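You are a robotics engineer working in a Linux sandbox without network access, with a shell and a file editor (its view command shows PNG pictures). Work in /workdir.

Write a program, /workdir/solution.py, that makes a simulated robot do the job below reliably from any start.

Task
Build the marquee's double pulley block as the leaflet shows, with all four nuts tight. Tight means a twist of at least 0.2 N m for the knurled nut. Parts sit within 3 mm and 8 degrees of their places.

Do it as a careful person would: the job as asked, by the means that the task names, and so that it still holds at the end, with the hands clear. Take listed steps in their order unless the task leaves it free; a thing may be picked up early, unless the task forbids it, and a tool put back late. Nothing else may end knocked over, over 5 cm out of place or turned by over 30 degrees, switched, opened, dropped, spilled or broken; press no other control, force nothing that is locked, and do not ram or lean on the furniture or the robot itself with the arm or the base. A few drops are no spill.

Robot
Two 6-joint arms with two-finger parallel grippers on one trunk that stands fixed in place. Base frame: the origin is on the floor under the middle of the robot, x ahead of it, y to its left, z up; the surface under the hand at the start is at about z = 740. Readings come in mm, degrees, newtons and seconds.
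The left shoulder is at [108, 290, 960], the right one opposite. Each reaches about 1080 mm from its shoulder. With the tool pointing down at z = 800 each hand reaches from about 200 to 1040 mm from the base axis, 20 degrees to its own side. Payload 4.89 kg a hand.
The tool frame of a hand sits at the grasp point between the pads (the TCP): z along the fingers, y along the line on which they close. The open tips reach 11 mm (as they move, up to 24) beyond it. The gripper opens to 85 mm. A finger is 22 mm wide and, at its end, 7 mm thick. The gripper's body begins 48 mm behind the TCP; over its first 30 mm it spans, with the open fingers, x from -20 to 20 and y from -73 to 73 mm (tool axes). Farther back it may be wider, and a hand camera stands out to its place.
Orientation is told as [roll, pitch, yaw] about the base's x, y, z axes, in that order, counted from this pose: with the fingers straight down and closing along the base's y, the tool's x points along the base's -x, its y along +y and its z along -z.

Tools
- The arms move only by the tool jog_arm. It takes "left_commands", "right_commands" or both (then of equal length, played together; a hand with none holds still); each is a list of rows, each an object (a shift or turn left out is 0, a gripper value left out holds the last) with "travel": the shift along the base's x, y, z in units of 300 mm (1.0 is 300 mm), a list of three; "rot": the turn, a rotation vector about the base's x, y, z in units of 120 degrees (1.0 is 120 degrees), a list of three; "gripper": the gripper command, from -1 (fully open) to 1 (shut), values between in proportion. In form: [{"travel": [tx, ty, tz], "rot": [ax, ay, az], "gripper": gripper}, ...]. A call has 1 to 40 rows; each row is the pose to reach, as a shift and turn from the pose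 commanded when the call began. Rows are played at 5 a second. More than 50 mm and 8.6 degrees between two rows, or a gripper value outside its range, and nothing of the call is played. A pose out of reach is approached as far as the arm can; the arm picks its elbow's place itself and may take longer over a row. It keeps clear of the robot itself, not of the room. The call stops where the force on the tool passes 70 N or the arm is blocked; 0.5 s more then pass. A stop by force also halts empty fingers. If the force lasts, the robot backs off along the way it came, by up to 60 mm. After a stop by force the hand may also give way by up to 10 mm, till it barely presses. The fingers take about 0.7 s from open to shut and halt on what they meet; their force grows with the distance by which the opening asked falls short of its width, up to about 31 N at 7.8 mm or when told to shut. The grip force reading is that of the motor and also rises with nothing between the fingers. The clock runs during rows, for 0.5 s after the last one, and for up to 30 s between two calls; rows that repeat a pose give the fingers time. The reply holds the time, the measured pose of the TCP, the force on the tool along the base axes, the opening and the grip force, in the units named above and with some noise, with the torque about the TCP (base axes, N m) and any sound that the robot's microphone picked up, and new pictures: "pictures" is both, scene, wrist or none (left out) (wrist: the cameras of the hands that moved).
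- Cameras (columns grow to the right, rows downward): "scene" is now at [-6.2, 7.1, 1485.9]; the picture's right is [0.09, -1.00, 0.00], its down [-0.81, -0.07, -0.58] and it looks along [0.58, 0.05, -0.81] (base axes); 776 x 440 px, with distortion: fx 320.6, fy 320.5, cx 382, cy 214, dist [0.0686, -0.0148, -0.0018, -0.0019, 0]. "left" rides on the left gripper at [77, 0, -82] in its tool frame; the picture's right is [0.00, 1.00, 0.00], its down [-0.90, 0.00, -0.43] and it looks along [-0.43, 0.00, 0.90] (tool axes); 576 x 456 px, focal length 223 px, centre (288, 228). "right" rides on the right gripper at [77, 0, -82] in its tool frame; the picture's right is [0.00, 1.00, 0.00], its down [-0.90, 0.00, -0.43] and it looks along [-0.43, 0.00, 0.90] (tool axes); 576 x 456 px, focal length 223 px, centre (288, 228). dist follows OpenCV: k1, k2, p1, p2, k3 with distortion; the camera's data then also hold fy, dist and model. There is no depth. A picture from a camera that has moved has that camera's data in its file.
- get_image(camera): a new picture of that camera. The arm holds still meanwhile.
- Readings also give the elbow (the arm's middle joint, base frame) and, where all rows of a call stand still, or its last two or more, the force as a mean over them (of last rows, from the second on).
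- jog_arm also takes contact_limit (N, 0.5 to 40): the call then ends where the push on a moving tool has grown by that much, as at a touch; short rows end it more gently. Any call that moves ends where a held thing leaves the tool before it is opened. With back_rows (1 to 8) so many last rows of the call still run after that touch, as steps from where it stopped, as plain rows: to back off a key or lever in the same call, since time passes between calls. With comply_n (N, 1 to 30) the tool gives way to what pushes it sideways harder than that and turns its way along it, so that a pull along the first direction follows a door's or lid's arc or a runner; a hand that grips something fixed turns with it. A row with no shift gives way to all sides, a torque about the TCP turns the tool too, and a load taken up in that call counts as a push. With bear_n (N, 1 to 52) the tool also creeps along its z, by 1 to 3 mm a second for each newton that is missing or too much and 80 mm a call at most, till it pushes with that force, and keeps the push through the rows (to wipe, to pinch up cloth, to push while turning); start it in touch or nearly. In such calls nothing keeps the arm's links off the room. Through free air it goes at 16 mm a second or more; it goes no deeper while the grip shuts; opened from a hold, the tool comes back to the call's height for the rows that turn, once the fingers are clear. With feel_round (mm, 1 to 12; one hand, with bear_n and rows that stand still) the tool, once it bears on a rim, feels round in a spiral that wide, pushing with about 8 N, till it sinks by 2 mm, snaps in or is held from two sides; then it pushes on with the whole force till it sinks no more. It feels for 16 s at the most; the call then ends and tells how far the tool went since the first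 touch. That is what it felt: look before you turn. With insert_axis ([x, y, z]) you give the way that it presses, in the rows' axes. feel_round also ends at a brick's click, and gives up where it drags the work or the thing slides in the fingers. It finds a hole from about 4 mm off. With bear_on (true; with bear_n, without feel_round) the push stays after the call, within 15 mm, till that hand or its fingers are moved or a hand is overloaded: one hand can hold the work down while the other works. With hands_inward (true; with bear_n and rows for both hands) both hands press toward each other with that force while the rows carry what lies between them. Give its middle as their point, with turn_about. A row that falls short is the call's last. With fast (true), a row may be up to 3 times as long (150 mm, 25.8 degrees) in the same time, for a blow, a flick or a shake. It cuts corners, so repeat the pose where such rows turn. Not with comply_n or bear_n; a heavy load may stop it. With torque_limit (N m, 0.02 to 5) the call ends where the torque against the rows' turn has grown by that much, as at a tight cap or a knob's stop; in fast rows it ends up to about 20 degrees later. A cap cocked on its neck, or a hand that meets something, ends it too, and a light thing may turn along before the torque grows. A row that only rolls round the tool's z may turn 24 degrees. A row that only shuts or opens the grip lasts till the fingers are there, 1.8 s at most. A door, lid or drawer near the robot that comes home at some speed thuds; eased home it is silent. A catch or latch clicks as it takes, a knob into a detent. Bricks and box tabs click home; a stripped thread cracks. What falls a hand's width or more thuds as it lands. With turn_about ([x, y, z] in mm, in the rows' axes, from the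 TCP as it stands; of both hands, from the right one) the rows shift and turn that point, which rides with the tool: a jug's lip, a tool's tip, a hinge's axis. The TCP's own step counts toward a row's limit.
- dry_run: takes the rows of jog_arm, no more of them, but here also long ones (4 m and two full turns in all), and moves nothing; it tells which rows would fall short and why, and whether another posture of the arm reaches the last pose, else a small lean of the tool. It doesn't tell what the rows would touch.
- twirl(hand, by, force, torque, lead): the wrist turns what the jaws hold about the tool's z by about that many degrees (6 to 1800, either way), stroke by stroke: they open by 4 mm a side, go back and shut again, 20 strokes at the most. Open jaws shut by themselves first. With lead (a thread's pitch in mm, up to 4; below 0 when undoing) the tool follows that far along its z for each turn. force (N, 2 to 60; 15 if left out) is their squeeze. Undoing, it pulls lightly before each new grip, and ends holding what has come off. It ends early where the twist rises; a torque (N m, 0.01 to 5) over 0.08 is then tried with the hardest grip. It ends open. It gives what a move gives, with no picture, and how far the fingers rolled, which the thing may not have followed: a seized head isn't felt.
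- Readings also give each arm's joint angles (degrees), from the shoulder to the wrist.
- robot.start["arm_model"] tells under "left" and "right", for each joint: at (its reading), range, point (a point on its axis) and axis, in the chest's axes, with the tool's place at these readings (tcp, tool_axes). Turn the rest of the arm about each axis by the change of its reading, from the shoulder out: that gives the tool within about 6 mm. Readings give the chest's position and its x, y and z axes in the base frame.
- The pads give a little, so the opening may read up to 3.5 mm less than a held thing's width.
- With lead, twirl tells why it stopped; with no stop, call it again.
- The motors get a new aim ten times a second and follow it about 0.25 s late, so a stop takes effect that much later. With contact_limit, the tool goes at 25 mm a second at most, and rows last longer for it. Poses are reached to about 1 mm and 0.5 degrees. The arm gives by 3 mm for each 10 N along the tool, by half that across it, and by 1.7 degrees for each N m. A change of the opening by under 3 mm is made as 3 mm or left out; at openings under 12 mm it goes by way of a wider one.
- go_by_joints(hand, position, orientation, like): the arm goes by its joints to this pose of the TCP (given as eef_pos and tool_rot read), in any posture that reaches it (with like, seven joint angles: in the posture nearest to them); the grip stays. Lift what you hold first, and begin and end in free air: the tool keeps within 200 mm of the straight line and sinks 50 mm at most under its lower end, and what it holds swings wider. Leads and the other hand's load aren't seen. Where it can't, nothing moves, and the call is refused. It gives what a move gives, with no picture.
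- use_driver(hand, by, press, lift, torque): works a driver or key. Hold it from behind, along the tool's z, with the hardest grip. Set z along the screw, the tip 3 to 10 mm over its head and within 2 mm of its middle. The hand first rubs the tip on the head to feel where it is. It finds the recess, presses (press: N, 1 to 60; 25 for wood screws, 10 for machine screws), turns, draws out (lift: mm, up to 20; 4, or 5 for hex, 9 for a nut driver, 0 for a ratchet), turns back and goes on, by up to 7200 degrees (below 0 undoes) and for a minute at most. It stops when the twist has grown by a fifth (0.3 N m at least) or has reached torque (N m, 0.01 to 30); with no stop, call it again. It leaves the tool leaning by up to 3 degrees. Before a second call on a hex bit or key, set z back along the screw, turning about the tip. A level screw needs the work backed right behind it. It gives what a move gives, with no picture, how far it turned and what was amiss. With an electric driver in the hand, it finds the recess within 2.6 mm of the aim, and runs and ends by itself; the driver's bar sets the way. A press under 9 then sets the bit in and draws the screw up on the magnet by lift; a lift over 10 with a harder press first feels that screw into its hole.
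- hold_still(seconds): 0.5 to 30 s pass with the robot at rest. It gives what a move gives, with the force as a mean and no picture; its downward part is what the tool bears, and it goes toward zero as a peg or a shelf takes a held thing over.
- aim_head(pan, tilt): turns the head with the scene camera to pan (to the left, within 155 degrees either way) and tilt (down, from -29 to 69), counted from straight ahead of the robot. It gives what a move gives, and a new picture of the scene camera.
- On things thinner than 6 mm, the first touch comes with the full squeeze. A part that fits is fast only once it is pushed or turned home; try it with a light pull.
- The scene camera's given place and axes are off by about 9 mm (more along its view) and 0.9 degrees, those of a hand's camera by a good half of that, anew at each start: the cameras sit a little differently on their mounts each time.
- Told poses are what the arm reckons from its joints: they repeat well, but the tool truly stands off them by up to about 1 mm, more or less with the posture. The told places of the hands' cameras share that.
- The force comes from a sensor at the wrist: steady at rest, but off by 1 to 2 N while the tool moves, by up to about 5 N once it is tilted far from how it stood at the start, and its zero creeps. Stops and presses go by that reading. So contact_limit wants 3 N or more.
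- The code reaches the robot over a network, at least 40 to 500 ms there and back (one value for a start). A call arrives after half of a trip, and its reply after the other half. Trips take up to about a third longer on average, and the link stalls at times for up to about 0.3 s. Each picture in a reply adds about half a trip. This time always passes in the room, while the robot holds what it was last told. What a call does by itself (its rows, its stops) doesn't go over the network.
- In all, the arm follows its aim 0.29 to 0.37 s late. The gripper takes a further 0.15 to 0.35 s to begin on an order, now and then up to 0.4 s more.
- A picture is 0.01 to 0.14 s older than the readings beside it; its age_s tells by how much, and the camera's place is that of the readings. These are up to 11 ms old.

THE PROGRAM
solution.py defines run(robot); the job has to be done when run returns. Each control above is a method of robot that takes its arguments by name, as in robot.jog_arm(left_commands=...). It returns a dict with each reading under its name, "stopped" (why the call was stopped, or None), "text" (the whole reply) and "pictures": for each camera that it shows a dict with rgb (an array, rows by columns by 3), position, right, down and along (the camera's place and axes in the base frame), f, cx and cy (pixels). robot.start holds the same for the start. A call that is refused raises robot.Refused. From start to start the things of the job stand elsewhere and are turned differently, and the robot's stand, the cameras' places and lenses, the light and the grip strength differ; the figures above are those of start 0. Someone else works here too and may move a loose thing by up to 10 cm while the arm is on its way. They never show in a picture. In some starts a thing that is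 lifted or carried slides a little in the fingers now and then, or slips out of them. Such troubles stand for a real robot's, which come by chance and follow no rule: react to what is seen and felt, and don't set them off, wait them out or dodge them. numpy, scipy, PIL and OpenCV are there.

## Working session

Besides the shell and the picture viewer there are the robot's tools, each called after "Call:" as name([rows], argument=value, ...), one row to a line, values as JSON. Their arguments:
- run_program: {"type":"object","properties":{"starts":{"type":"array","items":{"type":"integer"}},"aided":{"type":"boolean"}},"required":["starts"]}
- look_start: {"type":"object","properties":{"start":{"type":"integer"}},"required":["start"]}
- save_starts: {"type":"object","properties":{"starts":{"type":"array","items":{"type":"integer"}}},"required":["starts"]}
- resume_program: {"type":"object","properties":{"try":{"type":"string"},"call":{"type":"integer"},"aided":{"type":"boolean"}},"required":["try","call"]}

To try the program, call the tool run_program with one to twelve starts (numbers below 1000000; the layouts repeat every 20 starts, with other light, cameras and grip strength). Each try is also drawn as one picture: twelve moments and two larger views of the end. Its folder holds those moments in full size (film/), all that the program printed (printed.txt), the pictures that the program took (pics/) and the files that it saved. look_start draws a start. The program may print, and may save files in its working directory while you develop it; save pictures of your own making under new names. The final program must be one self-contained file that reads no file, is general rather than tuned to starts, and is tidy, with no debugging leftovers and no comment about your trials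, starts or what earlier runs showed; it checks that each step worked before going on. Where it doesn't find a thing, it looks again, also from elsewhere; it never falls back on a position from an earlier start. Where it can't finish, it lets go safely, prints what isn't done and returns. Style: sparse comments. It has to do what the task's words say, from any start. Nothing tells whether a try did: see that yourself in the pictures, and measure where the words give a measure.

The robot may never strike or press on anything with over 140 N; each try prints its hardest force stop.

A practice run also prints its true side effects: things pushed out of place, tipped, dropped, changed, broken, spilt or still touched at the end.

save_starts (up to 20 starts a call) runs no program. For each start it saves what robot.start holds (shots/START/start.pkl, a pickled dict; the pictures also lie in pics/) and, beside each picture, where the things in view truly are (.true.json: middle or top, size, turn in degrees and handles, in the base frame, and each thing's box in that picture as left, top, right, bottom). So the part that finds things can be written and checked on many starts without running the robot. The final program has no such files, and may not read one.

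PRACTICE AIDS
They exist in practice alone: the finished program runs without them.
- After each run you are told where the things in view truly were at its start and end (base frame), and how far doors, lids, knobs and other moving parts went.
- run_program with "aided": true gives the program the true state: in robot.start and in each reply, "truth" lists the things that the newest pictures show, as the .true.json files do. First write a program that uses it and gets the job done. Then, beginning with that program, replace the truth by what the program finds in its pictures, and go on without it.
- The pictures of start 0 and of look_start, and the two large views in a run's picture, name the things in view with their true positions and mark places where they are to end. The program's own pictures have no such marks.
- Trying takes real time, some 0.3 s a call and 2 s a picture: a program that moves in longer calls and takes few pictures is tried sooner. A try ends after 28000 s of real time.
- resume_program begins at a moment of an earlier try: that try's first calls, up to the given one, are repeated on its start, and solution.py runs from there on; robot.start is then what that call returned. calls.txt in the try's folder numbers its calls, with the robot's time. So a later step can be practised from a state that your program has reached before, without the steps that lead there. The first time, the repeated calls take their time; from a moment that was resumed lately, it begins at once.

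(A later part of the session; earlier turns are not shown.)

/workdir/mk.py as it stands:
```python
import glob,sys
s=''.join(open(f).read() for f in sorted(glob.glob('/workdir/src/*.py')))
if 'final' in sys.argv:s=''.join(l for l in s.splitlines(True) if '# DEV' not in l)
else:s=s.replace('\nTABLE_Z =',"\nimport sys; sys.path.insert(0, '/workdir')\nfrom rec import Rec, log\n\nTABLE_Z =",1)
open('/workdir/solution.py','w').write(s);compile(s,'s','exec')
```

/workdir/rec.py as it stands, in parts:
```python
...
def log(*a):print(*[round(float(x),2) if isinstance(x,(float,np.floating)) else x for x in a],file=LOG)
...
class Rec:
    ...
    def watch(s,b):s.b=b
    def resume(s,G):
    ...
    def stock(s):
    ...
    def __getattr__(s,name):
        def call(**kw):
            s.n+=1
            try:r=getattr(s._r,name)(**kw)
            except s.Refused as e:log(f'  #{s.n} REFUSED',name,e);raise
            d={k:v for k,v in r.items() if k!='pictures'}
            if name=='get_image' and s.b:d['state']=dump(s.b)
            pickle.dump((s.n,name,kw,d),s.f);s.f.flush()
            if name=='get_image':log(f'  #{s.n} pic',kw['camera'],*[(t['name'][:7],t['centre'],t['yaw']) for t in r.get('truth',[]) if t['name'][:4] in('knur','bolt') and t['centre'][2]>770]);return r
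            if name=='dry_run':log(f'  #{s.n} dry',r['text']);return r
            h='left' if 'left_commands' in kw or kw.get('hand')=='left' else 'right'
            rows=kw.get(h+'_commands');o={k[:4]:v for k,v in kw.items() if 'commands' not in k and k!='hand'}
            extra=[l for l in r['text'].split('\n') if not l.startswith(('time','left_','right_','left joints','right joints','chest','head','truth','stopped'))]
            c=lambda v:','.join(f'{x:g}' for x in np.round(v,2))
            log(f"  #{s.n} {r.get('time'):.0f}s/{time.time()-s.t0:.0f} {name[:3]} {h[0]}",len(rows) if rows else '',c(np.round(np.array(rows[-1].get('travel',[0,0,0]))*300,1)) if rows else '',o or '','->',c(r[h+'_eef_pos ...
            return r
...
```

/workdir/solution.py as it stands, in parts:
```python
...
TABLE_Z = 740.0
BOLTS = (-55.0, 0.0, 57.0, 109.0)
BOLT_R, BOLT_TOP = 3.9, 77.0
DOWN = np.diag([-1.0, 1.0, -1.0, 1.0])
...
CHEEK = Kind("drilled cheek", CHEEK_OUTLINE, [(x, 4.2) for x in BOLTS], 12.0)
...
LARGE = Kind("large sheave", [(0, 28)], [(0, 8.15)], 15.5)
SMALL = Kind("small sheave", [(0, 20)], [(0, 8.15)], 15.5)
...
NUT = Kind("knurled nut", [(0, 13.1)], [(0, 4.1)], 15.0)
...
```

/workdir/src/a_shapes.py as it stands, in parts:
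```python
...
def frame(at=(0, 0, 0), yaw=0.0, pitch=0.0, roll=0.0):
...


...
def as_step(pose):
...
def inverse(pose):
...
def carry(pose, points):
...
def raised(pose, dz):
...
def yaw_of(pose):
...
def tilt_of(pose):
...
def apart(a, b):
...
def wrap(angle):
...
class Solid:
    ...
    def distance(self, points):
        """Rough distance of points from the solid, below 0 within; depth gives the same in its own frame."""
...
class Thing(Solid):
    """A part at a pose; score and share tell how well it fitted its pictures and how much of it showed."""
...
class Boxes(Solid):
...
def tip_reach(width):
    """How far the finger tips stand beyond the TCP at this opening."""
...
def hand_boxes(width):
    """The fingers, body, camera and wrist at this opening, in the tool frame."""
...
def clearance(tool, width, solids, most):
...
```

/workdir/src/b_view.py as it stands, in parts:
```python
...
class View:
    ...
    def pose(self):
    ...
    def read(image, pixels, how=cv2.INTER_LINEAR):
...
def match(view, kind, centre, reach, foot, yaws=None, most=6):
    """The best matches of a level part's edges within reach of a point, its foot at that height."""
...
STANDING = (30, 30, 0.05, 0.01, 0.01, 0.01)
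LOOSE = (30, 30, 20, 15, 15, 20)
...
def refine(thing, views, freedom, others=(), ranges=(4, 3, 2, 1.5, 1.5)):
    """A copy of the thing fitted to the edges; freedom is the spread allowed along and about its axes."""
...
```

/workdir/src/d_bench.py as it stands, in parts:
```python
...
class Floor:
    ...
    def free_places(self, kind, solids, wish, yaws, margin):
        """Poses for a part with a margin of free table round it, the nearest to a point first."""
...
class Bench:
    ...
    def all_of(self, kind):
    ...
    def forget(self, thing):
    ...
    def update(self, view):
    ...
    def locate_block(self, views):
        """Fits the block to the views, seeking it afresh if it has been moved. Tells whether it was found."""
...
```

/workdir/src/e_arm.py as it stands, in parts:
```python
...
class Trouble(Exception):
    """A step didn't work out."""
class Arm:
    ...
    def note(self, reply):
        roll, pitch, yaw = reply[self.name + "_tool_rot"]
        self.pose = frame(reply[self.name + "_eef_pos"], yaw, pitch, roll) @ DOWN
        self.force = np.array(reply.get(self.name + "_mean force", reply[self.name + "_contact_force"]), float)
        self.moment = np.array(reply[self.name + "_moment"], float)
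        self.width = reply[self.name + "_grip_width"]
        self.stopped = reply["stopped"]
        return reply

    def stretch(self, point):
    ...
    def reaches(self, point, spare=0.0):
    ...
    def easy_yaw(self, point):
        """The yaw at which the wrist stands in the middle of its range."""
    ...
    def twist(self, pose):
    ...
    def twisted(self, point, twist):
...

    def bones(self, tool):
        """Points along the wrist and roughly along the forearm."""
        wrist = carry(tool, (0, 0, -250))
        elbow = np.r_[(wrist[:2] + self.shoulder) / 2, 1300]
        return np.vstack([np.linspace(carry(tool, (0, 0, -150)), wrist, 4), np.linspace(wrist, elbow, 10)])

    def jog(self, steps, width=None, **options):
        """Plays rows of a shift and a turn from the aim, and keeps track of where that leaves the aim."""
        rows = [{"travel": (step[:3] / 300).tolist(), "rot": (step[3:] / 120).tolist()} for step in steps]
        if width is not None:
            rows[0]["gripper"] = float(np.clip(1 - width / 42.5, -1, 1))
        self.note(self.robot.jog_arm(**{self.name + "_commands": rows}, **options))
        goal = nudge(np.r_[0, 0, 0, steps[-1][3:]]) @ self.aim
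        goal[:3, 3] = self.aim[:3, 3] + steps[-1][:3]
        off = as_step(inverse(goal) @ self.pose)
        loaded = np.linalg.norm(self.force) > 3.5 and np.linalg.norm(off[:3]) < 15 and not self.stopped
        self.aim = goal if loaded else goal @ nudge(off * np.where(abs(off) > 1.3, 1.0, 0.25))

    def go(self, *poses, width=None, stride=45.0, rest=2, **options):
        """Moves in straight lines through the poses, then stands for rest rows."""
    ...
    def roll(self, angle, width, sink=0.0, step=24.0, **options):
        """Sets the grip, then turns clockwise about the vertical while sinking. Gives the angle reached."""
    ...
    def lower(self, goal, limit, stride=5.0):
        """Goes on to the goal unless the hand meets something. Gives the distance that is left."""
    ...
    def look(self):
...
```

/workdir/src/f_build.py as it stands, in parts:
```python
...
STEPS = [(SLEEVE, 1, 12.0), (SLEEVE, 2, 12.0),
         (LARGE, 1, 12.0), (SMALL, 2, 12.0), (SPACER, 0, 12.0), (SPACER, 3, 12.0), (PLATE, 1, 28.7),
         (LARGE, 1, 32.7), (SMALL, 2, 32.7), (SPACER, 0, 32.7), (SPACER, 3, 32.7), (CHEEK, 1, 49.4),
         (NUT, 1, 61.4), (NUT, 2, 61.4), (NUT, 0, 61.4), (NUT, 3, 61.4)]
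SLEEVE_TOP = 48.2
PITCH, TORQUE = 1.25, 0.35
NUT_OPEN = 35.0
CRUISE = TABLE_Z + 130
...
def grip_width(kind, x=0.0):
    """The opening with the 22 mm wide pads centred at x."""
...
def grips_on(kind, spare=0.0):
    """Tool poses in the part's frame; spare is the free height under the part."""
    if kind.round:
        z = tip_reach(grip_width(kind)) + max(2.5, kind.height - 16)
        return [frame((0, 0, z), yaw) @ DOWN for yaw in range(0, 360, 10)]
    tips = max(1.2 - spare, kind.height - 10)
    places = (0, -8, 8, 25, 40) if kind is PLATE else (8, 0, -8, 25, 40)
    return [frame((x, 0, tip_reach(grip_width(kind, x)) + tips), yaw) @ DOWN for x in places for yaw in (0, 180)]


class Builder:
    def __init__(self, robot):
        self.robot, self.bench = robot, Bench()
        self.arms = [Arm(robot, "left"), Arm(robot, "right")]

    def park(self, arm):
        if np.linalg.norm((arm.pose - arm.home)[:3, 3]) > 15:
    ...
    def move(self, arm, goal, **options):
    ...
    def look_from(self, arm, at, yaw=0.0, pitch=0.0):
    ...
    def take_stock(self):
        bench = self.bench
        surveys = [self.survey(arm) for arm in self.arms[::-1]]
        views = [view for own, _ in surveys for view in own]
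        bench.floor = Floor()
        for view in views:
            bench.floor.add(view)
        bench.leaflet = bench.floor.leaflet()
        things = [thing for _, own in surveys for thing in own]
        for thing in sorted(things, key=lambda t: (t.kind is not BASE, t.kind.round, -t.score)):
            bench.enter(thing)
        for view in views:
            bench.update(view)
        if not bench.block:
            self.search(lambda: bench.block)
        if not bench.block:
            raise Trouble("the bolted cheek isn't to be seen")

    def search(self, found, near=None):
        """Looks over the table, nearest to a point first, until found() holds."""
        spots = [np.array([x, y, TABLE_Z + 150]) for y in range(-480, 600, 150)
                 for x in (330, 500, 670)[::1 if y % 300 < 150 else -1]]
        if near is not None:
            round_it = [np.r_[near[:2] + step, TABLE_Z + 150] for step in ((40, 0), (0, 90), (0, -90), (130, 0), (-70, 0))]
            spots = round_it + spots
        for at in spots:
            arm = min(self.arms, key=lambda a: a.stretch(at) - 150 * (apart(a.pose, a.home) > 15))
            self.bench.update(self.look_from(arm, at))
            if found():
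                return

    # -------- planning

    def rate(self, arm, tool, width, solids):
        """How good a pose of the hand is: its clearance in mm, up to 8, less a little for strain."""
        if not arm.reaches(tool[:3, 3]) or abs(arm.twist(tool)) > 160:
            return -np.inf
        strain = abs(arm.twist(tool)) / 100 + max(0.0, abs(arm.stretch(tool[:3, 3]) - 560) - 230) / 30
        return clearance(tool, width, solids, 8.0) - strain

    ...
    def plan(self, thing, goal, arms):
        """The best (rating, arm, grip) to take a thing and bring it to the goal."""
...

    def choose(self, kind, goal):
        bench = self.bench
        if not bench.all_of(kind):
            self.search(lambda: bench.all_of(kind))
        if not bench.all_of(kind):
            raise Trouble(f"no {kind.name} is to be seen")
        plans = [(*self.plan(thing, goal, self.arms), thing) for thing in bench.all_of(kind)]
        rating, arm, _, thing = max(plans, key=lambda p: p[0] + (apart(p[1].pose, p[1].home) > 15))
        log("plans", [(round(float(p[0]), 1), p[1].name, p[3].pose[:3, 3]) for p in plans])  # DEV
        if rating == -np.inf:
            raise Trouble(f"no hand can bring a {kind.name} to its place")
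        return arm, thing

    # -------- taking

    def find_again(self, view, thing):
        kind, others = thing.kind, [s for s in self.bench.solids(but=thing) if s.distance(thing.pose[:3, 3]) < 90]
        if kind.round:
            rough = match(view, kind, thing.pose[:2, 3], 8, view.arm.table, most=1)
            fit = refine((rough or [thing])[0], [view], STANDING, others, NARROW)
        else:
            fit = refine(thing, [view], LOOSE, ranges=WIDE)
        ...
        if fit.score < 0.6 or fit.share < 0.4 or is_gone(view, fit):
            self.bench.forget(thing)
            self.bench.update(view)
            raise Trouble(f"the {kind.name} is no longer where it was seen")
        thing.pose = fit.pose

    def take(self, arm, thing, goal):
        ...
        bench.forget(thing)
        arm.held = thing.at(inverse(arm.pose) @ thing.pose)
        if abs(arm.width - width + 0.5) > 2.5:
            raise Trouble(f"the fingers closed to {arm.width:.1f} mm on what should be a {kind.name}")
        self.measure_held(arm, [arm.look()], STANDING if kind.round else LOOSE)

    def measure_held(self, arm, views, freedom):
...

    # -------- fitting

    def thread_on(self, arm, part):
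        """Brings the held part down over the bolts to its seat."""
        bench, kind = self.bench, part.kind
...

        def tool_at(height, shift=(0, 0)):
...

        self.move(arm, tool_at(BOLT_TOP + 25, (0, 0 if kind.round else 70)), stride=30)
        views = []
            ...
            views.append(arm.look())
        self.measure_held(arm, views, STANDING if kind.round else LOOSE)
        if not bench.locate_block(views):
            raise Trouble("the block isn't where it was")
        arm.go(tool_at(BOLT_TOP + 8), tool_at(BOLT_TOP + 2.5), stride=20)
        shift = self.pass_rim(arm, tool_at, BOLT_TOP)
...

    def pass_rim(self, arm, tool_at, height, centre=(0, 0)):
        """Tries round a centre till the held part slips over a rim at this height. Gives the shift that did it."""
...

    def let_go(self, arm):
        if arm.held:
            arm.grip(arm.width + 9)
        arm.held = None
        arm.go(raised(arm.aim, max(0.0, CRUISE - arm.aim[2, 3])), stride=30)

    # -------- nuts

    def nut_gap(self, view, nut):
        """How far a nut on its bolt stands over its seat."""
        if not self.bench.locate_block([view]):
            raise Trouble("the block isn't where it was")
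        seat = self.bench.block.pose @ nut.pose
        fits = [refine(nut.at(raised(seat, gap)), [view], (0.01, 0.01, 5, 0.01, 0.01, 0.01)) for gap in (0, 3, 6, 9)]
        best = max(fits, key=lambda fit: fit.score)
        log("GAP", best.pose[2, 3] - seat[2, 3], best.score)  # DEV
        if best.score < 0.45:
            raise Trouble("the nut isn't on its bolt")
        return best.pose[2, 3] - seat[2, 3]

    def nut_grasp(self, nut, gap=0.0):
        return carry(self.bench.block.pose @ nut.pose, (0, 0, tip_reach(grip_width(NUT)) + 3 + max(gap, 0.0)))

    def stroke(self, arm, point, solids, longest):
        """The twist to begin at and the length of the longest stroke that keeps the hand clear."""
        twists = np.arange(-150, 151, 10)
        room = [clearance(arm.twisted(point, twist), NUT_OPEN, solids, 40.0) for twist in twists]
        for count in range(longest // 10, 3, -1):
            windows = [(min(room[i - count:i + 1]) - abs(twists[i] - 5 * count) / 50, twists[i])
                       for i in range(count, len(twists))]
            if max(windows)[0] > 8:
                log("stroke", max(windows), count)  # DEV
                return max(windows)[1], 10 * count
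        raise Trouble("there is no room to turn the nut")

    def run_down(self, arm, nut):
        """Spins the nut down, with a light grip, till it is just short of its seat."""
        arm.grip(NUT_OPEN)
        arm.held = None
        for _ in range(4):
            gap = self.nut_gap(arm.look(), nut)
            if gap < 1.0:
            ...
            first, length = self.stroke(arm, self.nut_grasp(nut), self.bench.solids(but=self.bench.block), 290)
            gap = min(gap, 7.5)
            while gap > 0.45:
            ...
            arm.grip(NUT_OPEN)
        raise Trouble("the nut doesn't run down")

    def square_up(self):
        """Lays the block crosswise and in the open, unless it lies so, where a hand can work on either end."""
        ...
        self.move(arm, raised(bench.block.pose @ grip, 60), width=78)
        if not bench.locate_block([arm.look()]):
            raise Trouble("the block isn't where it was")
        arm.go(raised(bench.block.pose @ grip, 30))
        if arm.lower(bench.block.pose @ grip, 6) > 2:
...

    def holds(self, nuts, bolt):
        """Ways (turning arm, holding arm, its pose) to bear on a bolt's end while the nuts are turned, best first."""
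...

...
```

Call:
resume_program(try="008_start20", call=302, aided=true)

```text
start 20: the program crashed; ended at 1051 s after 132 calls; force stops 0; side effects: none; picture: runs/010_start20/film.png
truly, at the start (base frame, mm): bolted cheek middle [673.0, 105.0, 779.0], turned -168.0 degrees; axle sleeve middle [613.0, 302.0, 758.0], turned -6.0 degrees; axle sleeve middle [354.0, 55.0, 758.0], turned -120.0 degrees; large sheave middle [451.0, 120.0, 748.0], turned 79.0 degrees; small sheave middle [409.0, 284.0, 748.0], turned 28.0 degrees; spacer middle [757.0, 289.0, 748.0], turned 45.0 degrees; spacer middle [524.0, 160.0, 748.0], turned 23.0 degrees; large sheave middle [433.0, 405.0, 748.0], turned -89.0 degrees; small sheave middle [368.0, 161.0, 748.0], turned 121.0 degrees; spacer middle [623.0, 230.0, 748.0], turned 153.0 degrees; spacer middle [531.0, 85.0, 748.0], turned 106.0 degrees; eye plate middle [659.0, -202.0, 758.0], turned -93.0 degrees; drilled cheek middle [382.0, -68.0, 746.0], turned -146.0 degrees; knurled nut middle [612.0, -18.0, 747.0], turned -142.0 degrees; knurled nut middle [461.0, -236.0, 747.0], turned -84.0 degrees; knurled nut middle [357.0, -6.0, 747.0], turned 94.0 degrees
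truly, at the end (base frame, mm): bolted cheek middle [707.0, 130.0, 779.0], turned 44.0 degrees; large sheave middle [688.0, 112.0, 780.0], turned -57.0 degrees; large sheave middle [688.0, 112.0, 760.0], turned 96.0 degrees; small sheave middle [729.0, 152.0, 780.0], turned -24.0 degrees; eye plate middle [693.0, 116.0, 771.0], turned 44.0 degrees; drilled cheek middle [708.0, 130.0, 795.0], turned 44.0 degrees; knurled nut middle [612.0, -18.0, 747.0], turned -142.0 degrees; knurled nut middle [461.0, -236.0, 747.0], turned -84.0 degrees; knurled nut middle [688.0, 112.0, 809.0], turned -152.0 degrees; knurled nut middle [729.0, 152.0, 810.0], turned 82.0 degrees; leaflet middle [894.0, 157.0, 873.0], turned -90.0 degrees; plate rest middle [612.0, -212.0, 748.0], turned -93.0 degrees
Traceback (most recent call last):
  File "solution.py", line 1213, in run
    builder.tighten_pair(nuts[1:], 0)
    ~~~~~~~~~~~~~~~~~~~~^^^^^^^^^^^^^
  File "solution.py", line 1169, in tighten_pair
    self.hold_down(holder, tool)
    ~~~~~~~~~~~~~~^^^^^^^^^^^^^^
  File "solution.py", line 1144, in hold_down
    raise Trouble("the holding hand didn't meet the block")
<run_path>.Trouble: the holding hand didn't meet the block
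```

```bash
cd /workdir; cat > lg <<'E'
#!/bin/bash
# lg run from to : compact log
sed "s/{'[^}]*} //; s/jog //; s/array//g; s/np.float64//g; s/np.int64//g; s/  */ /g; s/stopped in row/STOP/; s/(left hand)//; s/(right hand)//" /workdir/runs/${1/_/_start}/log.txt | awk -v a=${2:-0} -v b=${3:-99999} '/^ #/{n=substr($1,2)+0} n>=a&&n<=b' | cut -c1-${4:-170}
E
chmod +x lg; ./lg 010_20 | grep -E "GAP|stroke|holds|STOP|^block|PROBE|SEAT|pic.*knur" | cut -c1-150 | head -70; ./lg 010_20 | tail -62 | grep -v pic | cut -c1-130
```

```text
 #312 pic left ('bolted ', [673.0, 105.0, 779.0], -167.0) ('knurled', [699.0, 110.0, 833.0], 127.0)
block [699.05 110.85 740.26] -167.41 q 0.88 0.67
PROBE knurled nut 77.0 [0. 0.] -0.44 [-0.13 -0.11 -0.33 0.07 0. -0.08]
SEAT knurled nut 0.75
 #317 pic left ('bolted ', [673.0, 104.0, 779.0], -167.0) ('knurled', [699.0, 110.0, 817.0], 127.0)
block [699.14 110.42 740.37] -167.46 q 0.8 0.81
GAP 7.21 0.73
stroke ((39.9), (150)) 29
 #334 pic left ('bolted ', [673.0, 104.0, 779.0], -168.0) ('knurled', [698.0, 109.0, 810.0], -58.0)
block [699.01 110.49 740.45] -168.17 q 0.67 0.71
GAP 0.3 0.77
 #336 pic left ('bolted ', [673.0, 104.0, 779.0], -168.0) ('knurled', [698.0, 109.0, 810.0], -58.0)
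block [698.81 110.57 740.36] -168.07 q 0.76 0.8
 #339 pic right ('bolted ', [673.0, 104.0, 779.0], -168.0) ('knurled', [698.0, 109.0, 810.0], -58.0)
 #341 pic right ('bolted ', [673.0, 104.0, 779.0], -168.0) ('knurled', [698.0, 109.0, 810.0], -58.0)
 #344 pic right ('bolted ', [673.0, 104.0, 779.0], -168.0) ('knurled', [698.0, 109.0, 810.0], -58.0)
 #347 pic right ('bolted ', [673.0, 104.0, 779.0], -168.0) ('knurled', [698.0, 109.0, 810.0], -58.0) ('knurled', [643.0, 99.0, 833.0], -19.0)
block [698.37 109.75 740.35] -168.0 q 0.84 0.58
PROBE knurled nut 77.0 [0. 0.] 0.12 [-0.18 -0.38 0. 0.16 0.16 0.08]
SEAT knurled nut 0.15
 #352 pic right ('bolted ', [673.0, 104.0, 779.0], -168.0) ('knurled', [698.0, 109.0, 810.0], -58.0) ('knurled', [643.0, 98.0, 817.0], -19.0)
block [698.5 109.56 740.7 ] -168.31 q 0.75 0.73
GAP 6.95 0.87
stroke ((39.9), (150)) 29
 #368 pic right ('bolted ', [673.0, 104.0, 779.0], -169.0) ('knurled', [699.0, 110.0, 810.0], -58.0) ('knurled', [643.0, 98.0, 810.0], -131.0)
block [698.35 109.62 740.9 ] -168.63 q 0.85 0.85
GAP 0.39 0.72
 #370 pic right ('bolted ', [673.0, 104.0, 779.0], -169.0) ('knurled', [699.0, 110.0, 810.0], -58.0) ('knurled', [643.0, 98.0, 810.0], -131.0)
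block [698.46 109.25 740.78] -168.72 q 0.85 0.93
 #373 pic left ('bolted ', [673.0, 104.0, 779.0], -169.0) ('knurled', [699.0, 110.0, 810.0], -58.0) ('knurled', [643.0, 98.0, 810.0], -131.0)
block [699.14 110.17 740.15] -168.71 q 0.83 1.0
 #378 903s/556 l 10 0,0,-22.9 -> 687.9,104.5,803.8 0.1,0.6,89.7 F 0.43,0.16,-4.24 M -0.01,0.11,-0.04 w 61.7 STOP 10 : CONTACT 
 #379 906s/567 l 3 0,-0.1,-2.2 -> 688.2,104.6,803.7 0.1,0.6,89.7 F 0.1,-0.12,-2.79 M 0.04,0.09,-0.02 w 61.7 STOP 3 : CONTACT 
 #382 pic left ('bolted ', [688.0, 86.0, 779.0], -91.0) ('knurled', [689.0, 112.0, 810.0], 20.0) ('knurled', [688.0, 55.0, 810.0], -53.0)
block [689.28 112.25 740.29] -90.54 q 0.88 1.0
holds (177, 'left', ([ 26., 90., 227., 45., 270.])) (173, 'left', ([ 26., 87., 225., 45., 255.])) (172, 'left', ([ 26., 86., 224., 45., 285.]))
 #385 924s/597 r 13 -0.1,-0,-32 -> 689,-6.3,841.6 -0.1,45.3,-89.9 F 0.7,0.3,-1.3 M 0.3,0.04,0.07 w 0.0 STOP 12 : CONTACT 
 #386 926s/610 r 5 -0.2,0.2,-6.3 -> 688.9,-6.4,841.6 -0.1,45.3,-89.9 F 1.2,0.3,-1.6 M 0.32,0.04,0.09 w 0.0 STOP 3 : CONTACT 
stroke ((18.71815610376325), (50)) 10
 #389 pic left ('bolted ', [688.0, 86.0, 779.0], -91.0) ('knurled', [689.0, 112.0, 810.0], 20.0) ('knurled', [688.0, 55.0, 810.0], -53.0)
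block [689.17 111.97 740.18] -90.5 q 0.76 0.87
GAP 0.37 0.93
 #397 pic left ('bolted ', [688.0, 86.0, 779.0], -91.0) ('knurled', [689.0, 112.0, 809.0], -80.0) ('knurled', [688.0, 55.0, 810.0], -53.0)
 #404 pic left ('bolted ', [689.0, 86.0, 779.0], -91.0) ('knurled', [689.0, 112.0, 809.0], 179.0) ('knurled', [688.0, 55.0, 810.0], -54.0)
 #411 pic left ('bolted ', [689.0, 86.0, 779.0], -91.0) ('knurled', [689.0, 112.0, 809.0], 83.0) ('knurled', [688.0, 55.0, 810.0], -54.0)
 #414 992s/1163 l 7 0,0,-0 -> 688.7,112.2,829 0,0.2,22.5 F 0,-0.2,-0.4 M 0.07,0,-0.18 w 25.7 STOP 5 : the torque grew by the amount asked 
 #418 pic left ('bolted ', [664.0, 102.0, 779.0], -161.0) ('knurled', [689.0, 111.0, 809.0], 5.0) ('knurled', [635.0, 92.0, 810.0], -124.0)
 #425 pic left ('bolted ', [683.0, 137.0, 779.0], 102.0) ('knurled', [688.0, 112.0, 809.0], -94.0) ('knurled', [677.0, 168.0, 810.0], 139.0)
 #427 1028s/1341 twi l -> 689.5,112.3,829.1 0,0.1,-25.4 F 0.08,0.02,-0.24 M 0,-0.02,-0.01 w 38.3 ['fingers rolled: 60.0', 'strokes: 1']
 #428 pic left ('bolted ', [707.0, 130.0, 779.0], 44.0) ('knurled', [688.0, 112.0, 809.0], -152.0) ('knurled', [729.0, 152.0, 810.0], 82.0)
holds (181, 'right', ([ 26., 93., 229., 45., 90.])) (176, 'right', ([ 26., 90., 228., 45., 75.])) (176, 'right', ([ 26., 89., 227., 45., 105.]))
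 #379 906s/567 l 3 0,-0.1,-2.2 -> 688.2,104.6,803.7 0.1,0.6,89.7 F 0.1,-0.12,-2.79 M 0.04,0.09,-0.02 w 61.7 STOP 3 : CONTACT 
 #380 908s/574 l 3 0,0,0 -> 688.6,104.8,804.1 0,0.6,89.7 F 0.15,-0.56,-1.64 M 0.13,0.04,-0.01 w 78.5 
 #381 910s/576 l 5 0,0,66.2 -> 688.3,104.8,870 0,0.6,89.7 F -0.45,-0.34,-0.05 M 0.09,-0.03,-0.01 w 78.5 
block [689.28 112.25 740.29] -90.54 q 0.88 1.0
holds (177, 'left', ([ 26., 90., 227., 45., 270.])) (173, 'left', ([ 26., 87., 225., 45., 255.])) (172, 'left', ([ 26., 86., 224.,
 #383 915s/582 l 15 -288.2,415.6,150 -> 400,520.5,1020.2 0,0.1,-0.1 F -0.69,-0.1,-0.26 M 0.12,0.05,0 w 78.5 
 #384 921s/588 r 22 288.2,513.8,-152.8 -> 688.7,-6.1,867.2 -0.1,45.3,-89.9 F 0.84,0.2,-2.01 M 0.26,0.02,0.06 w 0.0 
 #385 924s/597 r 13 -0.1,-0,-32 -> 689,-6.3,841.6 -0.1,45.3,-89.9 F 0.7,0.3,-1.3 M 0.3,0.04,0.07 w 0.0 STOP 12 : CONTACT 
 #386 926s/610 r 5 -0.2,0.2,-6.3 -> 688.9,-6.4,841.6 -0.1,45.3,-89.9 F 1.2,0.3,-1.6 M 0.32,0.04,0.09 w 0.0 STOP 3 : CONTACT 
 #387 928s/630 r 6 0,0,-6 -> 688.9,-6.6,841.5 0.1,45.7,-89.8 F -1.59,-0.39,10.5 M 0.41,0.13,0.09 w 0.0 
stroke ((18.71815610376325), (50)) 10
 #388 932s/660 l 15 289.3,-407.8,-169.3 -> 688.8,112.4,851.4 0,0.1,34.7 F 0.14,-0.68,0.13 M 0.08,-0.05,0.01 w 35.3 
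block [689.17 111.97 740.18] -90.5 q 0.76 0.87
GAP 0.37 0.93
 #390 935s/683 l 3 -0,-0.3,-2.3 -> 689.5,112.5,849.2 0,0.1,34.7 F -0.14,-0.64,0.04 M 0.11,-0.01,0.01 w 35.3 
 #391 937s/704 l 7 -0.1,-0.1,-20.1 -> 689.4,112.5,828.7 0,0.1,34.7 F 0.18,-0.18,-0.05 M 0.02,0.01,0.02 w 35.3 
 #392 940s/724 l 3 0,0,0 -> 689.1,112.6,829 0,0.1,34.7 F -0.21,0.3,0.13 M 0.09,-0.01,0.01 w 25.7 
 #393 942s/748 l 7 0,0,-0 -> 689,112.7,828.9 0,0.1,9.7 F 0.8,2.9,0.3 M 0.03,0,0.03 w 25.7 
 #394 945s/769 l 7 0,0,-0 -> 689,112.9,828.8 0.1,0,-15.3 F 1,2.8,0.4 M 0.01,0.02,0.03 w 25.7 
 #395 947s/793 l 7 0,0,-0 -> 689,113,828.8 0.1,0,-40 F 1.3,2.7,0.1 M 0.04,0.07,0.05 w 25.7 
 #396 950s/820 l 7 0,0,-0 -> 689.1,113.1,828.7 0.1,0,-65.3 F 1.1,3.4,-0.1 M -0.08,0.01,0.04 w 25.7 
 #398 954s/852 l 7 0,0,-0 -> 689,111.8,829.3 0.2,0,35.1 F -0.3,-0.3,-0.5 M 0.05,-0.04,-0.01 w 34.6 
 #399 956s/872 l 3 0,0,0 -> 688.8,112.1,828.8 0.3,0.1,35 F -1.7,0.09,-0.26 M 0.08,0.08,0 w 26.1 
 #400 959s/896 l 7 0,0,-0 -> 688.7,112.8,828.5 0.2,0.1,9.9 F 0.4,0.5,0.1 M 0,0,0.01 w 26.1 
 #401 961s/921 l 7 0,0,-0 -> 688.7,113.2,828.4 0.3,0,-14.8 F 0.5,2.8,-0.3 M 0.07,0,0.02 w 26.1 
 #402 964s/943 l 7 0,0,-0 -> 689.2,113.5,828.3 0.3,0,-40 F 0.7,2.8,0.3 M 0.04,0.02,0.04 w 26.1 
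 #403 966s/970 l 7 0,0,-0 -> 689.5,113.7,828.2 0.4,0.3,-64.7 F 0.6,4.7,-0.6 M 0.27,0.06,0.06 w 26.1 
 #405 970s/1000 l 7 0,0,-0 -> 688.5,112.1,829.1 0,0.1,34.8 F 0.5,0.1,-0.3 M -0.01,0.09,-0.01 w 34.6 
 #406 973s/1018 l 3 0,0,0 -> 689.3,112.3,828.5 0.1,0.1,34.7 F 0.89,0.55,0.07 M 0.06,0.04,0.02 w 25.7 
 #407 976s/1039 l 7 0,0,-0 -> 689.1,112.6,828.4 0.1,0,10 F 0.9,-0.3,0.2 M 0.09,-0.04,0.1 w 25.7 
 #408 978s/1061 l 7 0,0,-0 -> 689.3,113,828.3 0.1,0,-14.7 F 0.6,3.4,-0.5 M 0.03,-0.05,0.11 w 25.7 
 #409 981s/1082 l 7 0,0,-0 -> 689.5,113.3,828.3 0.1,0,-39.6 F 1.1,3.6,0.3 M -0.03,0.02,0.18 w 25.7 
 #410 984s/1110 l 7 0,0,-0 -> 689.8,112.8,828.4 0,0.3,-64.8 F 0.9,1.6,-0.5 M 0.2,-0.07,0.21 w 25.7 
 #412 988s/1132 l 7 0,0,-0 -> 689,111.9,828.7 0.1,0.3,34.7 F -0.2,-0.6,-0.1 M 0.09,-0.01,-0.02 w 35.6 
 #413 990s/1146 l 3 0,0,0 -> 688.7,112,829 0.1,0.3,34.7 F -0.17,-0.3,-0.09 M 0.08,0,0.01 w 26.1 
 #414 992s/1163 l 7 0,0,-0 -> 688.7,112.2,829 0,0.2,22.5 F 0,-0.2,-0.4 M 0.07,0,-0.18 w 25.7 STOP 5 : the torque grew by the amoun
 #415 995s/1184 l 7 0,0,-0 -> 688.7,112.3,829.1 0,0.2,-1.6 F 0.3,-0.4,-0.3 M 0.07,0.12,0.15 w 25.7 
 #416 998s/1197 l 7 0,0,-0 -> 688.7,112.3,829.1 0,0.2,-26.6 F 0.1,-0.6,-0.2 M 0.09,-0.01,0.15 w 25.7 
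 #417 1000s/1213 l 7 0,0,-0 -> 688.6,112.4,829.1 0,0.2,-51.9 F -0.1,-0.1,-0.2 M 0.07,0.04,0.17 w 25.7 
 #419 1004s/1224 l 6 0,0,-0 -> 688.6,112.2,829.1 0,0.2,34.9 F 0.2,-0.4,0.1 M 0.07,0.03,-0.01 w 35.6 
 #420 1006s/1232 l 3 0,0,0 -> 688.9,112.1,829.7 0,0.2,34.8 F 0.59,-0.86,0.41 M -0.02,-0.04,-0.01 w 25.7 
 #421 1009s/1247 l 7 0,0,-0 -> 688.7,112.3,829.7 0,0.2,10.2 F 0.1,-0.4,2.8 M 0.05,0.02,0.2 w 25.7 
 #422 1011s/1260 l 7 0,0,-0 -> 688.8,112.4,829.7 0,0.1,-14.8 F 0.2,-0.1,3.1 M 0.01,0,0.21 w 25.7 
 #423 1014s/1278 l 7 0,0,-0 -> 688.9,112.6,829.7 0,0.1,-39.7 F 0.9,-0.5,3.1 M 0.07,0.04,0.19 w 25.7 
 #424 1016s/1290 l 7 0,0,-0 -> 689,112.5,829.5 0.1,0.1,-64.7 F 0.1,-0.8,3.4 M 0.11,0.01,0.17 w 25.7 
 #426 1020s/1303 l 7 0,0,-0 -> 688.7,112.4,829 0,0.2,34.9 F 0.1,-0.1,-0.4 M 0.01,0.01,-0.01 w 34.6 
 #427 1028s/1341 twi l -> 689.5,112.3,829.1 0,0.1,-25.4 F 0.08,0.02,-0.24 M 0,-0.02,-0.01 w 38.3 ['fingers rolled: 60.0', 'strokes
 #429 1030s/1345 l 4 0,0,40.6 -> 688.8,112.7,869.8 0,0.1,-25.4 F -0.25,-0.13,-0.16 M -0.03,-0.02,-0.02 w 38.3 
 #430 1035s/1349 l 15 -288.8,407.5,150.1 -> 400.2,519.6,1019.3 -0.3,0,0.1 F -0.73,0.24,-0.41 M 0.05,0,-0.02 w 38.3 
 #431 1036s/1351 r 4 0,0,34.4 -> 688.9,-6.2,875.7 0.2,45.7,-89.8 F 0.75,0.25,-2.62 M 0.37,0.04,0.07 w 0.0 
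holds (181, 'right', ([ 26., 93., 229., 45., 90.])) (176, 'right', ([ 26., 90., 228., 45., 75.])) (176, 'right', ([ 26., 89., 227.
 #432 1042s/1357 r 22 -288.5,-513.8,144.3 -> 400.9,-520.3,1020.1 0,0.5,0.1 F -0.56,-0.83,-1.03 M 0.04,0,-0.03 w 0.0 
 #433 1047s/1362 l 18 289.6,-343.5,-152.7 -> 689.6,176.1,866.7 0,45.2,89.9 F 0.54,-1.61,0.65 M 0.11,0.05,-0.04 w 0.0 
 #434 1051s/1367 l 13 0,0.1,-31.9 -> 689.5,176.3,834.8 0,45.2,89.9 F 0.44,-1.77,0.79 M 0.22,0.06,-0.05 w 0.0 
```

```bash
cd /workdir && python - <<'E'
s=open('src/f_build.py').read()
a=s.index('    def choose(');b=s.index('    # -------- taking')
s=s[:a]+'''    def uncover(self, kind):
        """Seeks a part: round where one was lost, under the drilled cheek if that lies askew, then all over."""
        bench = self.bench
        if self.lost_at is not None and self.search(lambda: bench.all_of(kind), self.lost_at):
            return
        for cheek in bench.all_of(CHEEK):
            if tilt_of(cheek.pose) > 3:
                under = carry(cheek.pose, (26, 0, 0))
                self.shift(cheek, lambda pose: cheek.at(pose).distance(under) > 90)
                if self.search(lambda: bench.all_of(kind), under):
                    return
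        if not self.search(lambda: bench.all_of(kind)):
            raise Trouble(f"no {kind.name} is to be seen")

    def choose(self, kind, goal):
        """The arm and the part to use. Hands a part over by way of the table, or clears it, where needed."""
        bench = self.bench
        for cleared in (False, False, True):
            if not bench.all_of(kind):
                self.uncover(kind)
            plans = [(*self.plan(thing, goal, self.arms), thing) for thing in bench.all_of(kind)]
            rating, arm, grip, thing = max(plans, key=lambda p: p[0] + (apart(p[1].pose, p[1].home) > 15))
            log("plans", [(round(float(p[0]), 1), p[1].name, p[3].pose[:3, 3]) for p in plans])  # DEV
            in_way = [other for other in bench.loose if other is not thing
                      and clearance(thing.pose @ grip, grip_width(kind) + 6, [other], 1.0) < -1.5]
            if rating == -np.inf:
                self.shift(thing, lambda pose: self.plan(thing.at(pose), goal, self.arms)[0] > 0)
            elif in_way and not cleared:
                self.shift(in_way[0], lambda pose: True)
            else:
                return arm, thing
        raise Trouble(f"no hand can bring a {kind.name} to its place")

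'''+s[b:]
a=s.index('    def search(');b=s.index('    # -------- planning')
s=s[:a]+'''    def search(self, found, near=None):
        """Looks round a point, or all over the table, until found() holds. Tells whether it does."""
        if near is None:
            spots = [(x, y) for i, y in enumerate(range(-480, 600, 150)) for x in (330, 500, 670)[::(-1) ** i]]
        else:
            spots = near[:2] + np.array([(30, 0), (30, 110), (30, -110), (140, 0), (-70, 0)])
        for spot in spots:
            at = np.r_[spot, TABLE_Z + 150]
            arm = min(self.arms, key=lambda a: abs(a.stretch(at) - 450) - 150 * (apart(a.pose, a.home) > 15))
            self.bench.update(self.look_from(arm, at))
            if found():
                return True
        return False

'''+s[b:]
s=s.replace('''        if not bench.block:
            self.search(lambda: bench.block)
        if not bench.block:
''','''        if not bench.block and not self.search(lambda: bench.block):
''')
s=s.replace('''        self.arms = [Arm(robot, "left"), Arm(robot, "right")]
''','''        self.arms = [Arm(robot, "left"), Arm(robot, "right")]
        self.lost_at, self.tried_on = None, None
''')
s=s.replace("match(view, kind, thing.pose[:2, 3], 8, view.arm.table, most=1)","match(view, kind, thing.pose[:2, 3], 8, foot, most=1)").replace('''        if kind.round:
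            rough = match(''','''        if kind.round:
            foot = view.arm.table if thing.pose[2, 3] < TABLE_Z + 4 else thing.pose[2, 3]
            rough = match(''')
s=s.replace('''            self.bench.forget(thing)
            self.bench.update(view)
''','''            self.lost_at = thing.pose[:3, 3]
            self.bench.forget(thing)
            self.bench.update(view)
''')
s=s.replace('''        arm.held = thing.at(inverse(arm.pose) @ thing.pose)
        if abs(arm.width - width + 0.5) > 2.5:
            raise Trouble(f"the fingers closed to {arm.width:.1f} mm on what should be a {kind.name}")
''','''        self.lost_at = thing.pose[:3, 3]
        if abs(arm.width - width + 0.3) > 2:
            raise Trouble(f"the fingers closed to {arm.width:.1f} mm on what should be a {kind.name}")
        arm.held = thing.at(inverse(arm.pose) @ thing.pose)
''')
s=s.replace('''    # -------- fitting
''','''    def let_go(self, arm):
        if arm.squeezing:
            arm.grip(arm.width + 9)
        arm.held, arm.bearing = None, False
        if arm.aim[2, 3] < CRUISE:
            arm.go(raised(arm.aim, CRUISE - arm.aim[2, 3]), stride=30)

    def set_down(self, arm, suits=lambda pose: True):
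        """Puts the held part on the nearest free place of the table that suits."""
        bench, held = self.bench, arm.held
        height = BOLT_TOP + 25
        if arm.lower(raised(arm.aim, max(1.0, arm.table + height - (arm.aim @ held.pose)[2, 3])), 12) > 3:
            raise Trouble(f"the {held.kind.name} doesn't come up")
        for _ in range(3):
            now = arm.pose @ held.pose
            yaws = yaw_of(now) + np.array([0, 30, -30, 60, -60, 90, -90])
            places = bench.floor.free_places(held.kind, bench.solids(), now[:3, 3], yaws, 24)
            place = next((pose for pose in places if arm.reaches(pose[:3, 3], 20) and suits(pose)
                          and self.rate(arm, pose @ inverse(held.pose), round(arm.width) + 10, bench.solids()) > 3), None)
            if place is None:
                break
            tool = place @ inverse(held.pose)
            self.move(arm, raised(tool, height), stride=30)
            bench.update(arm.look())
            if min(s.distance(carry(place, held.kind.rims[:, :3] * (1, 1, 0.2))).min() for s in bench.solids()) > 12:
                arm.go(raised(tool, 30), stride=20)
                arm.lower(raised(tool, -4), 5, stride=3)
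                bench.loose.append(held.at(place))
                self.let_go(arm)
                return
        raise Trouble(f"there is no free place for the {held.kind.name}")

    def shift(self, thing, suits):
        rating, arm, _ = self.plan(thing, thing.pose, self.arms)
        if rating == -np.inf:
            raise Trouble(f"no hand reaches the {thing.kind.name}")
        self.take(arm, thing, thing.pose)
        self.set_down(arm, suits)

    def free_hands(self):
        for arm in sorted(self.arms, key=lambda a: a.bearing):
            if arm.held:
                arm.grip(0)
                self.lost_at = arm.pose[:3, 3]
            if arm.held and arm.width > 8:
                self.set_down(arm)
            if arm.bearing:
                self.park(self.arms[arm is self.arms[0]])
            self.let_go(arm)

    def attempt(self, step, *arguments):
        for tries_left in range(7, -1, -1):
            try:
                self.free_hands()
                return step(*arguments)
            except (Trouble, self.robot.Refused) as trouble:
                log("TROUBLE", trouble)  # DEV
                if not tries_left:
                    raise
                print(f"Trying again: {trouble}.")

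    # -------- fitting

    def find_block(self, arm, views):
        """Fits the block to the views. If it isn't there, seeks it from higher up, and the step must begin anew."""
        bench, before = self.bench, self.bench.block.pose
        if bench.locate_block(views):
            if apart(before, bench.block.pose) < 15 and abs(wrap(yaw_of(before) - yaw_of(bench.block.pose))) < 10:
                return
        else:
            middle = carry(before, (27, 0, 200))
            for step in ((40, 0, 0), (0, 120, 0), (0, -120, 0), (-80, 0, 0)):
                if bench.locate_block([self.look_from(arm, middle + step)]):
                    break
        raise Trouble("the block isn't where it was")

    def gap_under(self, view, part):
        """How far over its seat a part sits on its bolt, or None if it isn't there."""
        block = self.bench.block
        seat = block.pose @ part.pose
        play = (1.0, 1.0, 3, 0.01, 0.01, 0.01) if part.kind in (LARGE, SMALL) else (0.01, 0.01, 3, 0.01, 0.01, 0.01)
        play = play if part.kind.round else (0.1, 0.1, 3, 1, 2, 0.3)
        for gaps in (np.arange(0, 10, 3), np.arange(12, BOLT_TOP + 2 - part.pose[2, 3], 3)):
            fit = max((refine(part.at(raised(seat, gap)), [view], play, [block]) for gap in gaps), key=lambda f: f.score)
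            log("GAP", as_step(inverse(seat) @ fit.pose), fit.score, fit.share)  # DEV
            if fit.score > 0.6 and fit.share > 0.4:
                return fit.pose[2, 3] - seat[2, 3]
        return None
''')
s=s.replace('''        self.measure_held(arm, views, STANDING if kind.round else LOOSE)
        if not bench.locate_block(views):
            raise Trouble("the block isn't where it was")
''','''        if self.measure_held(arm, views, STANDING if kind.round else LOOSE) > 1.0 and kind.round:
            raise Trouble(f"the {kind.name} slid in the fingers")
        self.find_block(arm, views)
''')
s=s.replace('''        self.move(arm, tool_at(BOLT_TOP + 25,''','''        self.tried_on = part
        self.move(arm, tool_at(BOLT_TOP + 25,''')
a=s.index('    def let_go(',s.index('def pass_rim'));b=s.index('    def nut_grasp(')
s=s[:a]+'''    def inspect(self, part):
        """Looks at a part's place on the block. Gives the arm that looked and the gap under the part."""
        at = np.r_[(self.bench.block.pose @ part.pose)[:2, 3], CRUISE]
        arm = max(self.arms, key=lambda a: (a.reaches(at), -np.linalg.norm(a.pose[:3, 3] - at)))
        for turn in (None, -50, 50):
            there = turn is None and np.linalg.norm(arm.pose[:3, 3] - at) < 45
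            view = arm.look() if there else self.look_from(arm, at, arm.easy_yaw(at) + (turn or 0))
            self.find_block(arm, [view])
            gap = self.gap_under(view, part)
            if gap is not None:
                break
        return arm, gap

    def fit(self, part):
        bench, kind = self.bench, part.kind
        log("=====", kind.name, part.pose[:3, 3])  # DEV
        arm, gap = self.inspect(part) if self.tried_on is part else (None, None)
        self.tried_on = None if gap is None else part
        if gap is None or gap > (9 if kind is NUT else 2):
            goal = bench.block.pose @ part.pose
            arm, thing = self.choose(kind, goal) if gap is None else (arm, part.at(raised(goal, gap)))
            self.take(arm, thing, goal)
            self.thread_on(arm, part)
        if kind is NUT:
            self.run_down(arm, part)
        self.let_go(arm)
        gap = self.inspect(part)[1]
        if gap is None or gap > 2:
            raise Trouble(f"the {kind.name} isn't on its seat")
        bench.block.parts.append(part)

    # -------- nuts

    def nut_gap(self, arm, nut):
        view = arm.look()
        self.find_block(arm, [view])
        gap = self.gap_under(view, nut)
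        if gap is None:
            raise Trouble("the nut isn't to be seen on its bolt")
        return gap

'''+s[b:]
s=s.replace("self.nut_gap(arm.look(), nut)","self.nut_gap(arm, nut)")
s=s.replace('''        if not bench.locate_block([arm.look()]):
            raise Trouble("the block isn't where it was")
''','''        self.find_block(arm, [arm.look()])
''')
a=s.index('            gap = min(gap, 7.5)');b=s.index('        raise Trouble("the nut doesn')
s=s[:a]+'''            gap = min(gap + 0.3, 7.4)
            while gap > 0.1:
                arm.roll(arm.twist(arm.aim) - first, NUT_OPEN)
                start = arm.twisted(self.nut_grasp(nut, gap), first)
                if np.linalg.norm((start - arm.aim)[:3, 3]) > 0.7:
                    arm.lower(start, 6)
                sink = min(gap, length / 360 * PITCH)
                arm.roll(sink / PITCH * 360, grip_width(NUT) - 3, sink, torque_limit=0.12)
                gap = 0.0 if arm.stopped else gap - sink
            arm.grip(NUT_OPEN)
'''+s[b:]
s=s.replace("till it is just short of its seat","to its seat")
a=s.index('    def holds(')
s=s[:a]+'''    def hold_end(self, bolt):
        """Takes hold of the top cheek by an end bolt, leaning outward. Gives the arm that does."""
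        bench, outward = self.bench, np.sign(BOLTS[bolt])
        arm = max(self.arms, key=lambda a: a.side * outward * bench.block.pose[1, 0])
        width = grip_width(CHEEK, BOLTS[bolt] - 2 * outward)
        grip = frame((BOLTS[bolt] - 5 * outward, 0, 48), 90 - 90 * outward, 45) @ DOWN @ frame((0, 0, -tip_reach(width)))
        self.move(arm, raised(bench.block.pose @ grip, 50), width=width + 16)
        self.find_block(arm, [arm.look()])
        arm.go(raised(bench.block.pose @ grip, 30))
        if arm.lower(bench.block.pose @ grip, 7) > 2:
            raise Trouble("the fingers met something beside the block")
        arm.grip(width - 6)
        arm.bearing = True
        if abs(arm.width - width) > 3.5:
            raise Trouble("the holding hand didn't get hold of the block")
        return arm

    def tighten(self, arm, nut, holder):
        solids = self.bench.solids(but=self.bench.block) + [Boxes(holder.pose, hand_boxes(holder.width))]
        first, length = self.stroke(arm, self.nut_grasp(nut), solids, 240)
        self.move(arm, arm.twisted(self.nut_grasp(nut, 20), first), width=NUT_OPEN)
        self.nut_gap(arm, nut)
        if arm.lower(arm.twisted(self.nut_grasp(nut), first), 6) > 2:
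            raise Trouble("the fingers met something beside the nut")
        for torque in (TORQUE,) * (600 // length) + (0.28, 0.28, PROOF, PROOF):
            arm.roll(length, 0, step=12, torque_limit=torque)
            firm = arm.stopped
            arm.roll(max(arm.twist(arm.aim) - first, -30 if firm else -length), NUT_OPEN)
            if firm:
                arm.roll(15, 0, step=2.5, torque_limit=PROOF)
                if arm.stopped and "torque" in arm.stopped:
                    self.let_go(arm)
                    return
                arm.roll(arm.twist(arm.aim) - first, NUT_OPEN)
        raise Trouble("a nut doesn't get tight")

    def tighten_half(self, held_bolt):
        """Tightens the two nuts that are the farthest from an end bolt, while the other hand holds that end."""
        nuts = [part for part in self.bench.block.parts if part.kind is NUT and part not in self.tight
                and abs(part.pose[0, 3] - BOLTS[held_bolt]) > 80]
        log("===== tighten", held_bolt)  # DEV
        self.square_up()
        holder = self.hold_end(held_bolt)
        for nut in nuts:
            self.tighten(self.arms[holder is self.arms[0]], nut, holder)
            self.tight.append(nut)

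    def build(self):
        self.attempt(self.take_stock)
        self.robot.stock()  # DEV
        for kind, bolt, seat in STEPS:
            self.attempt(self.fit, Thing(kind, frame((BOLTS[bolt], 0, seat))))
        if len(self.bench.block.parts) < 13: return  # DEV
        for held_bolt in (3, 0):
            self.attempt(self.tighten_half, held_bolt)


def run(robot):
    robot = Rec(robot)  # DEV
    builder = Builder(robot)
    robot.watch(builder)  # DEV
    builder.take_stock = robot.resume(globals()) or builder.take_stock  # DEV
    try:
        builder.build()
    except (Trouble, robot.Refused) as trouble:
        print(f"Stopped: {trouble}.")
    builder.attempt(lambda: [builder.park(arm) for arm in builder.arms])
'''
s=s.replace("self.lost_at, self.tried_on = None, None","self.lost_at, self.tried_on, self.tight = None, None, []")
s=s.replace("PITCH, TORQUE = 1.25, 0.35","PITCH, TORQUE, PROOF = 1.25, 0.32, 0.25")
open('src/f_build.py','w').write(s)
s=open('src/e_arm.py').read()
s=s.replace('''        self.stopped = reply["stopped"]
''','''        self.squeezing = reply[self.name + "_gripper_force"] > 2
        self.stopped = reply["stopped"]
''')
a=s.index('    def bones(');b=s.index('    def jog(')
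open('src/e_arm.py','w').write(s[:a]+s[b:])
s=open('rec.py').read();s=s.replace("'w',r[h+'_grip_width'],","'w',r[h+'_grip_width'],round(r[h+'_gripper_force']),");open('rec.py','w').write(s)
E
python mk.py; echo '{}' > cfg.json; git add -A src *.py >/dev/null; git commit -qm pipeline
```

```text
bash: git: command not found
bash: git: command not found
```

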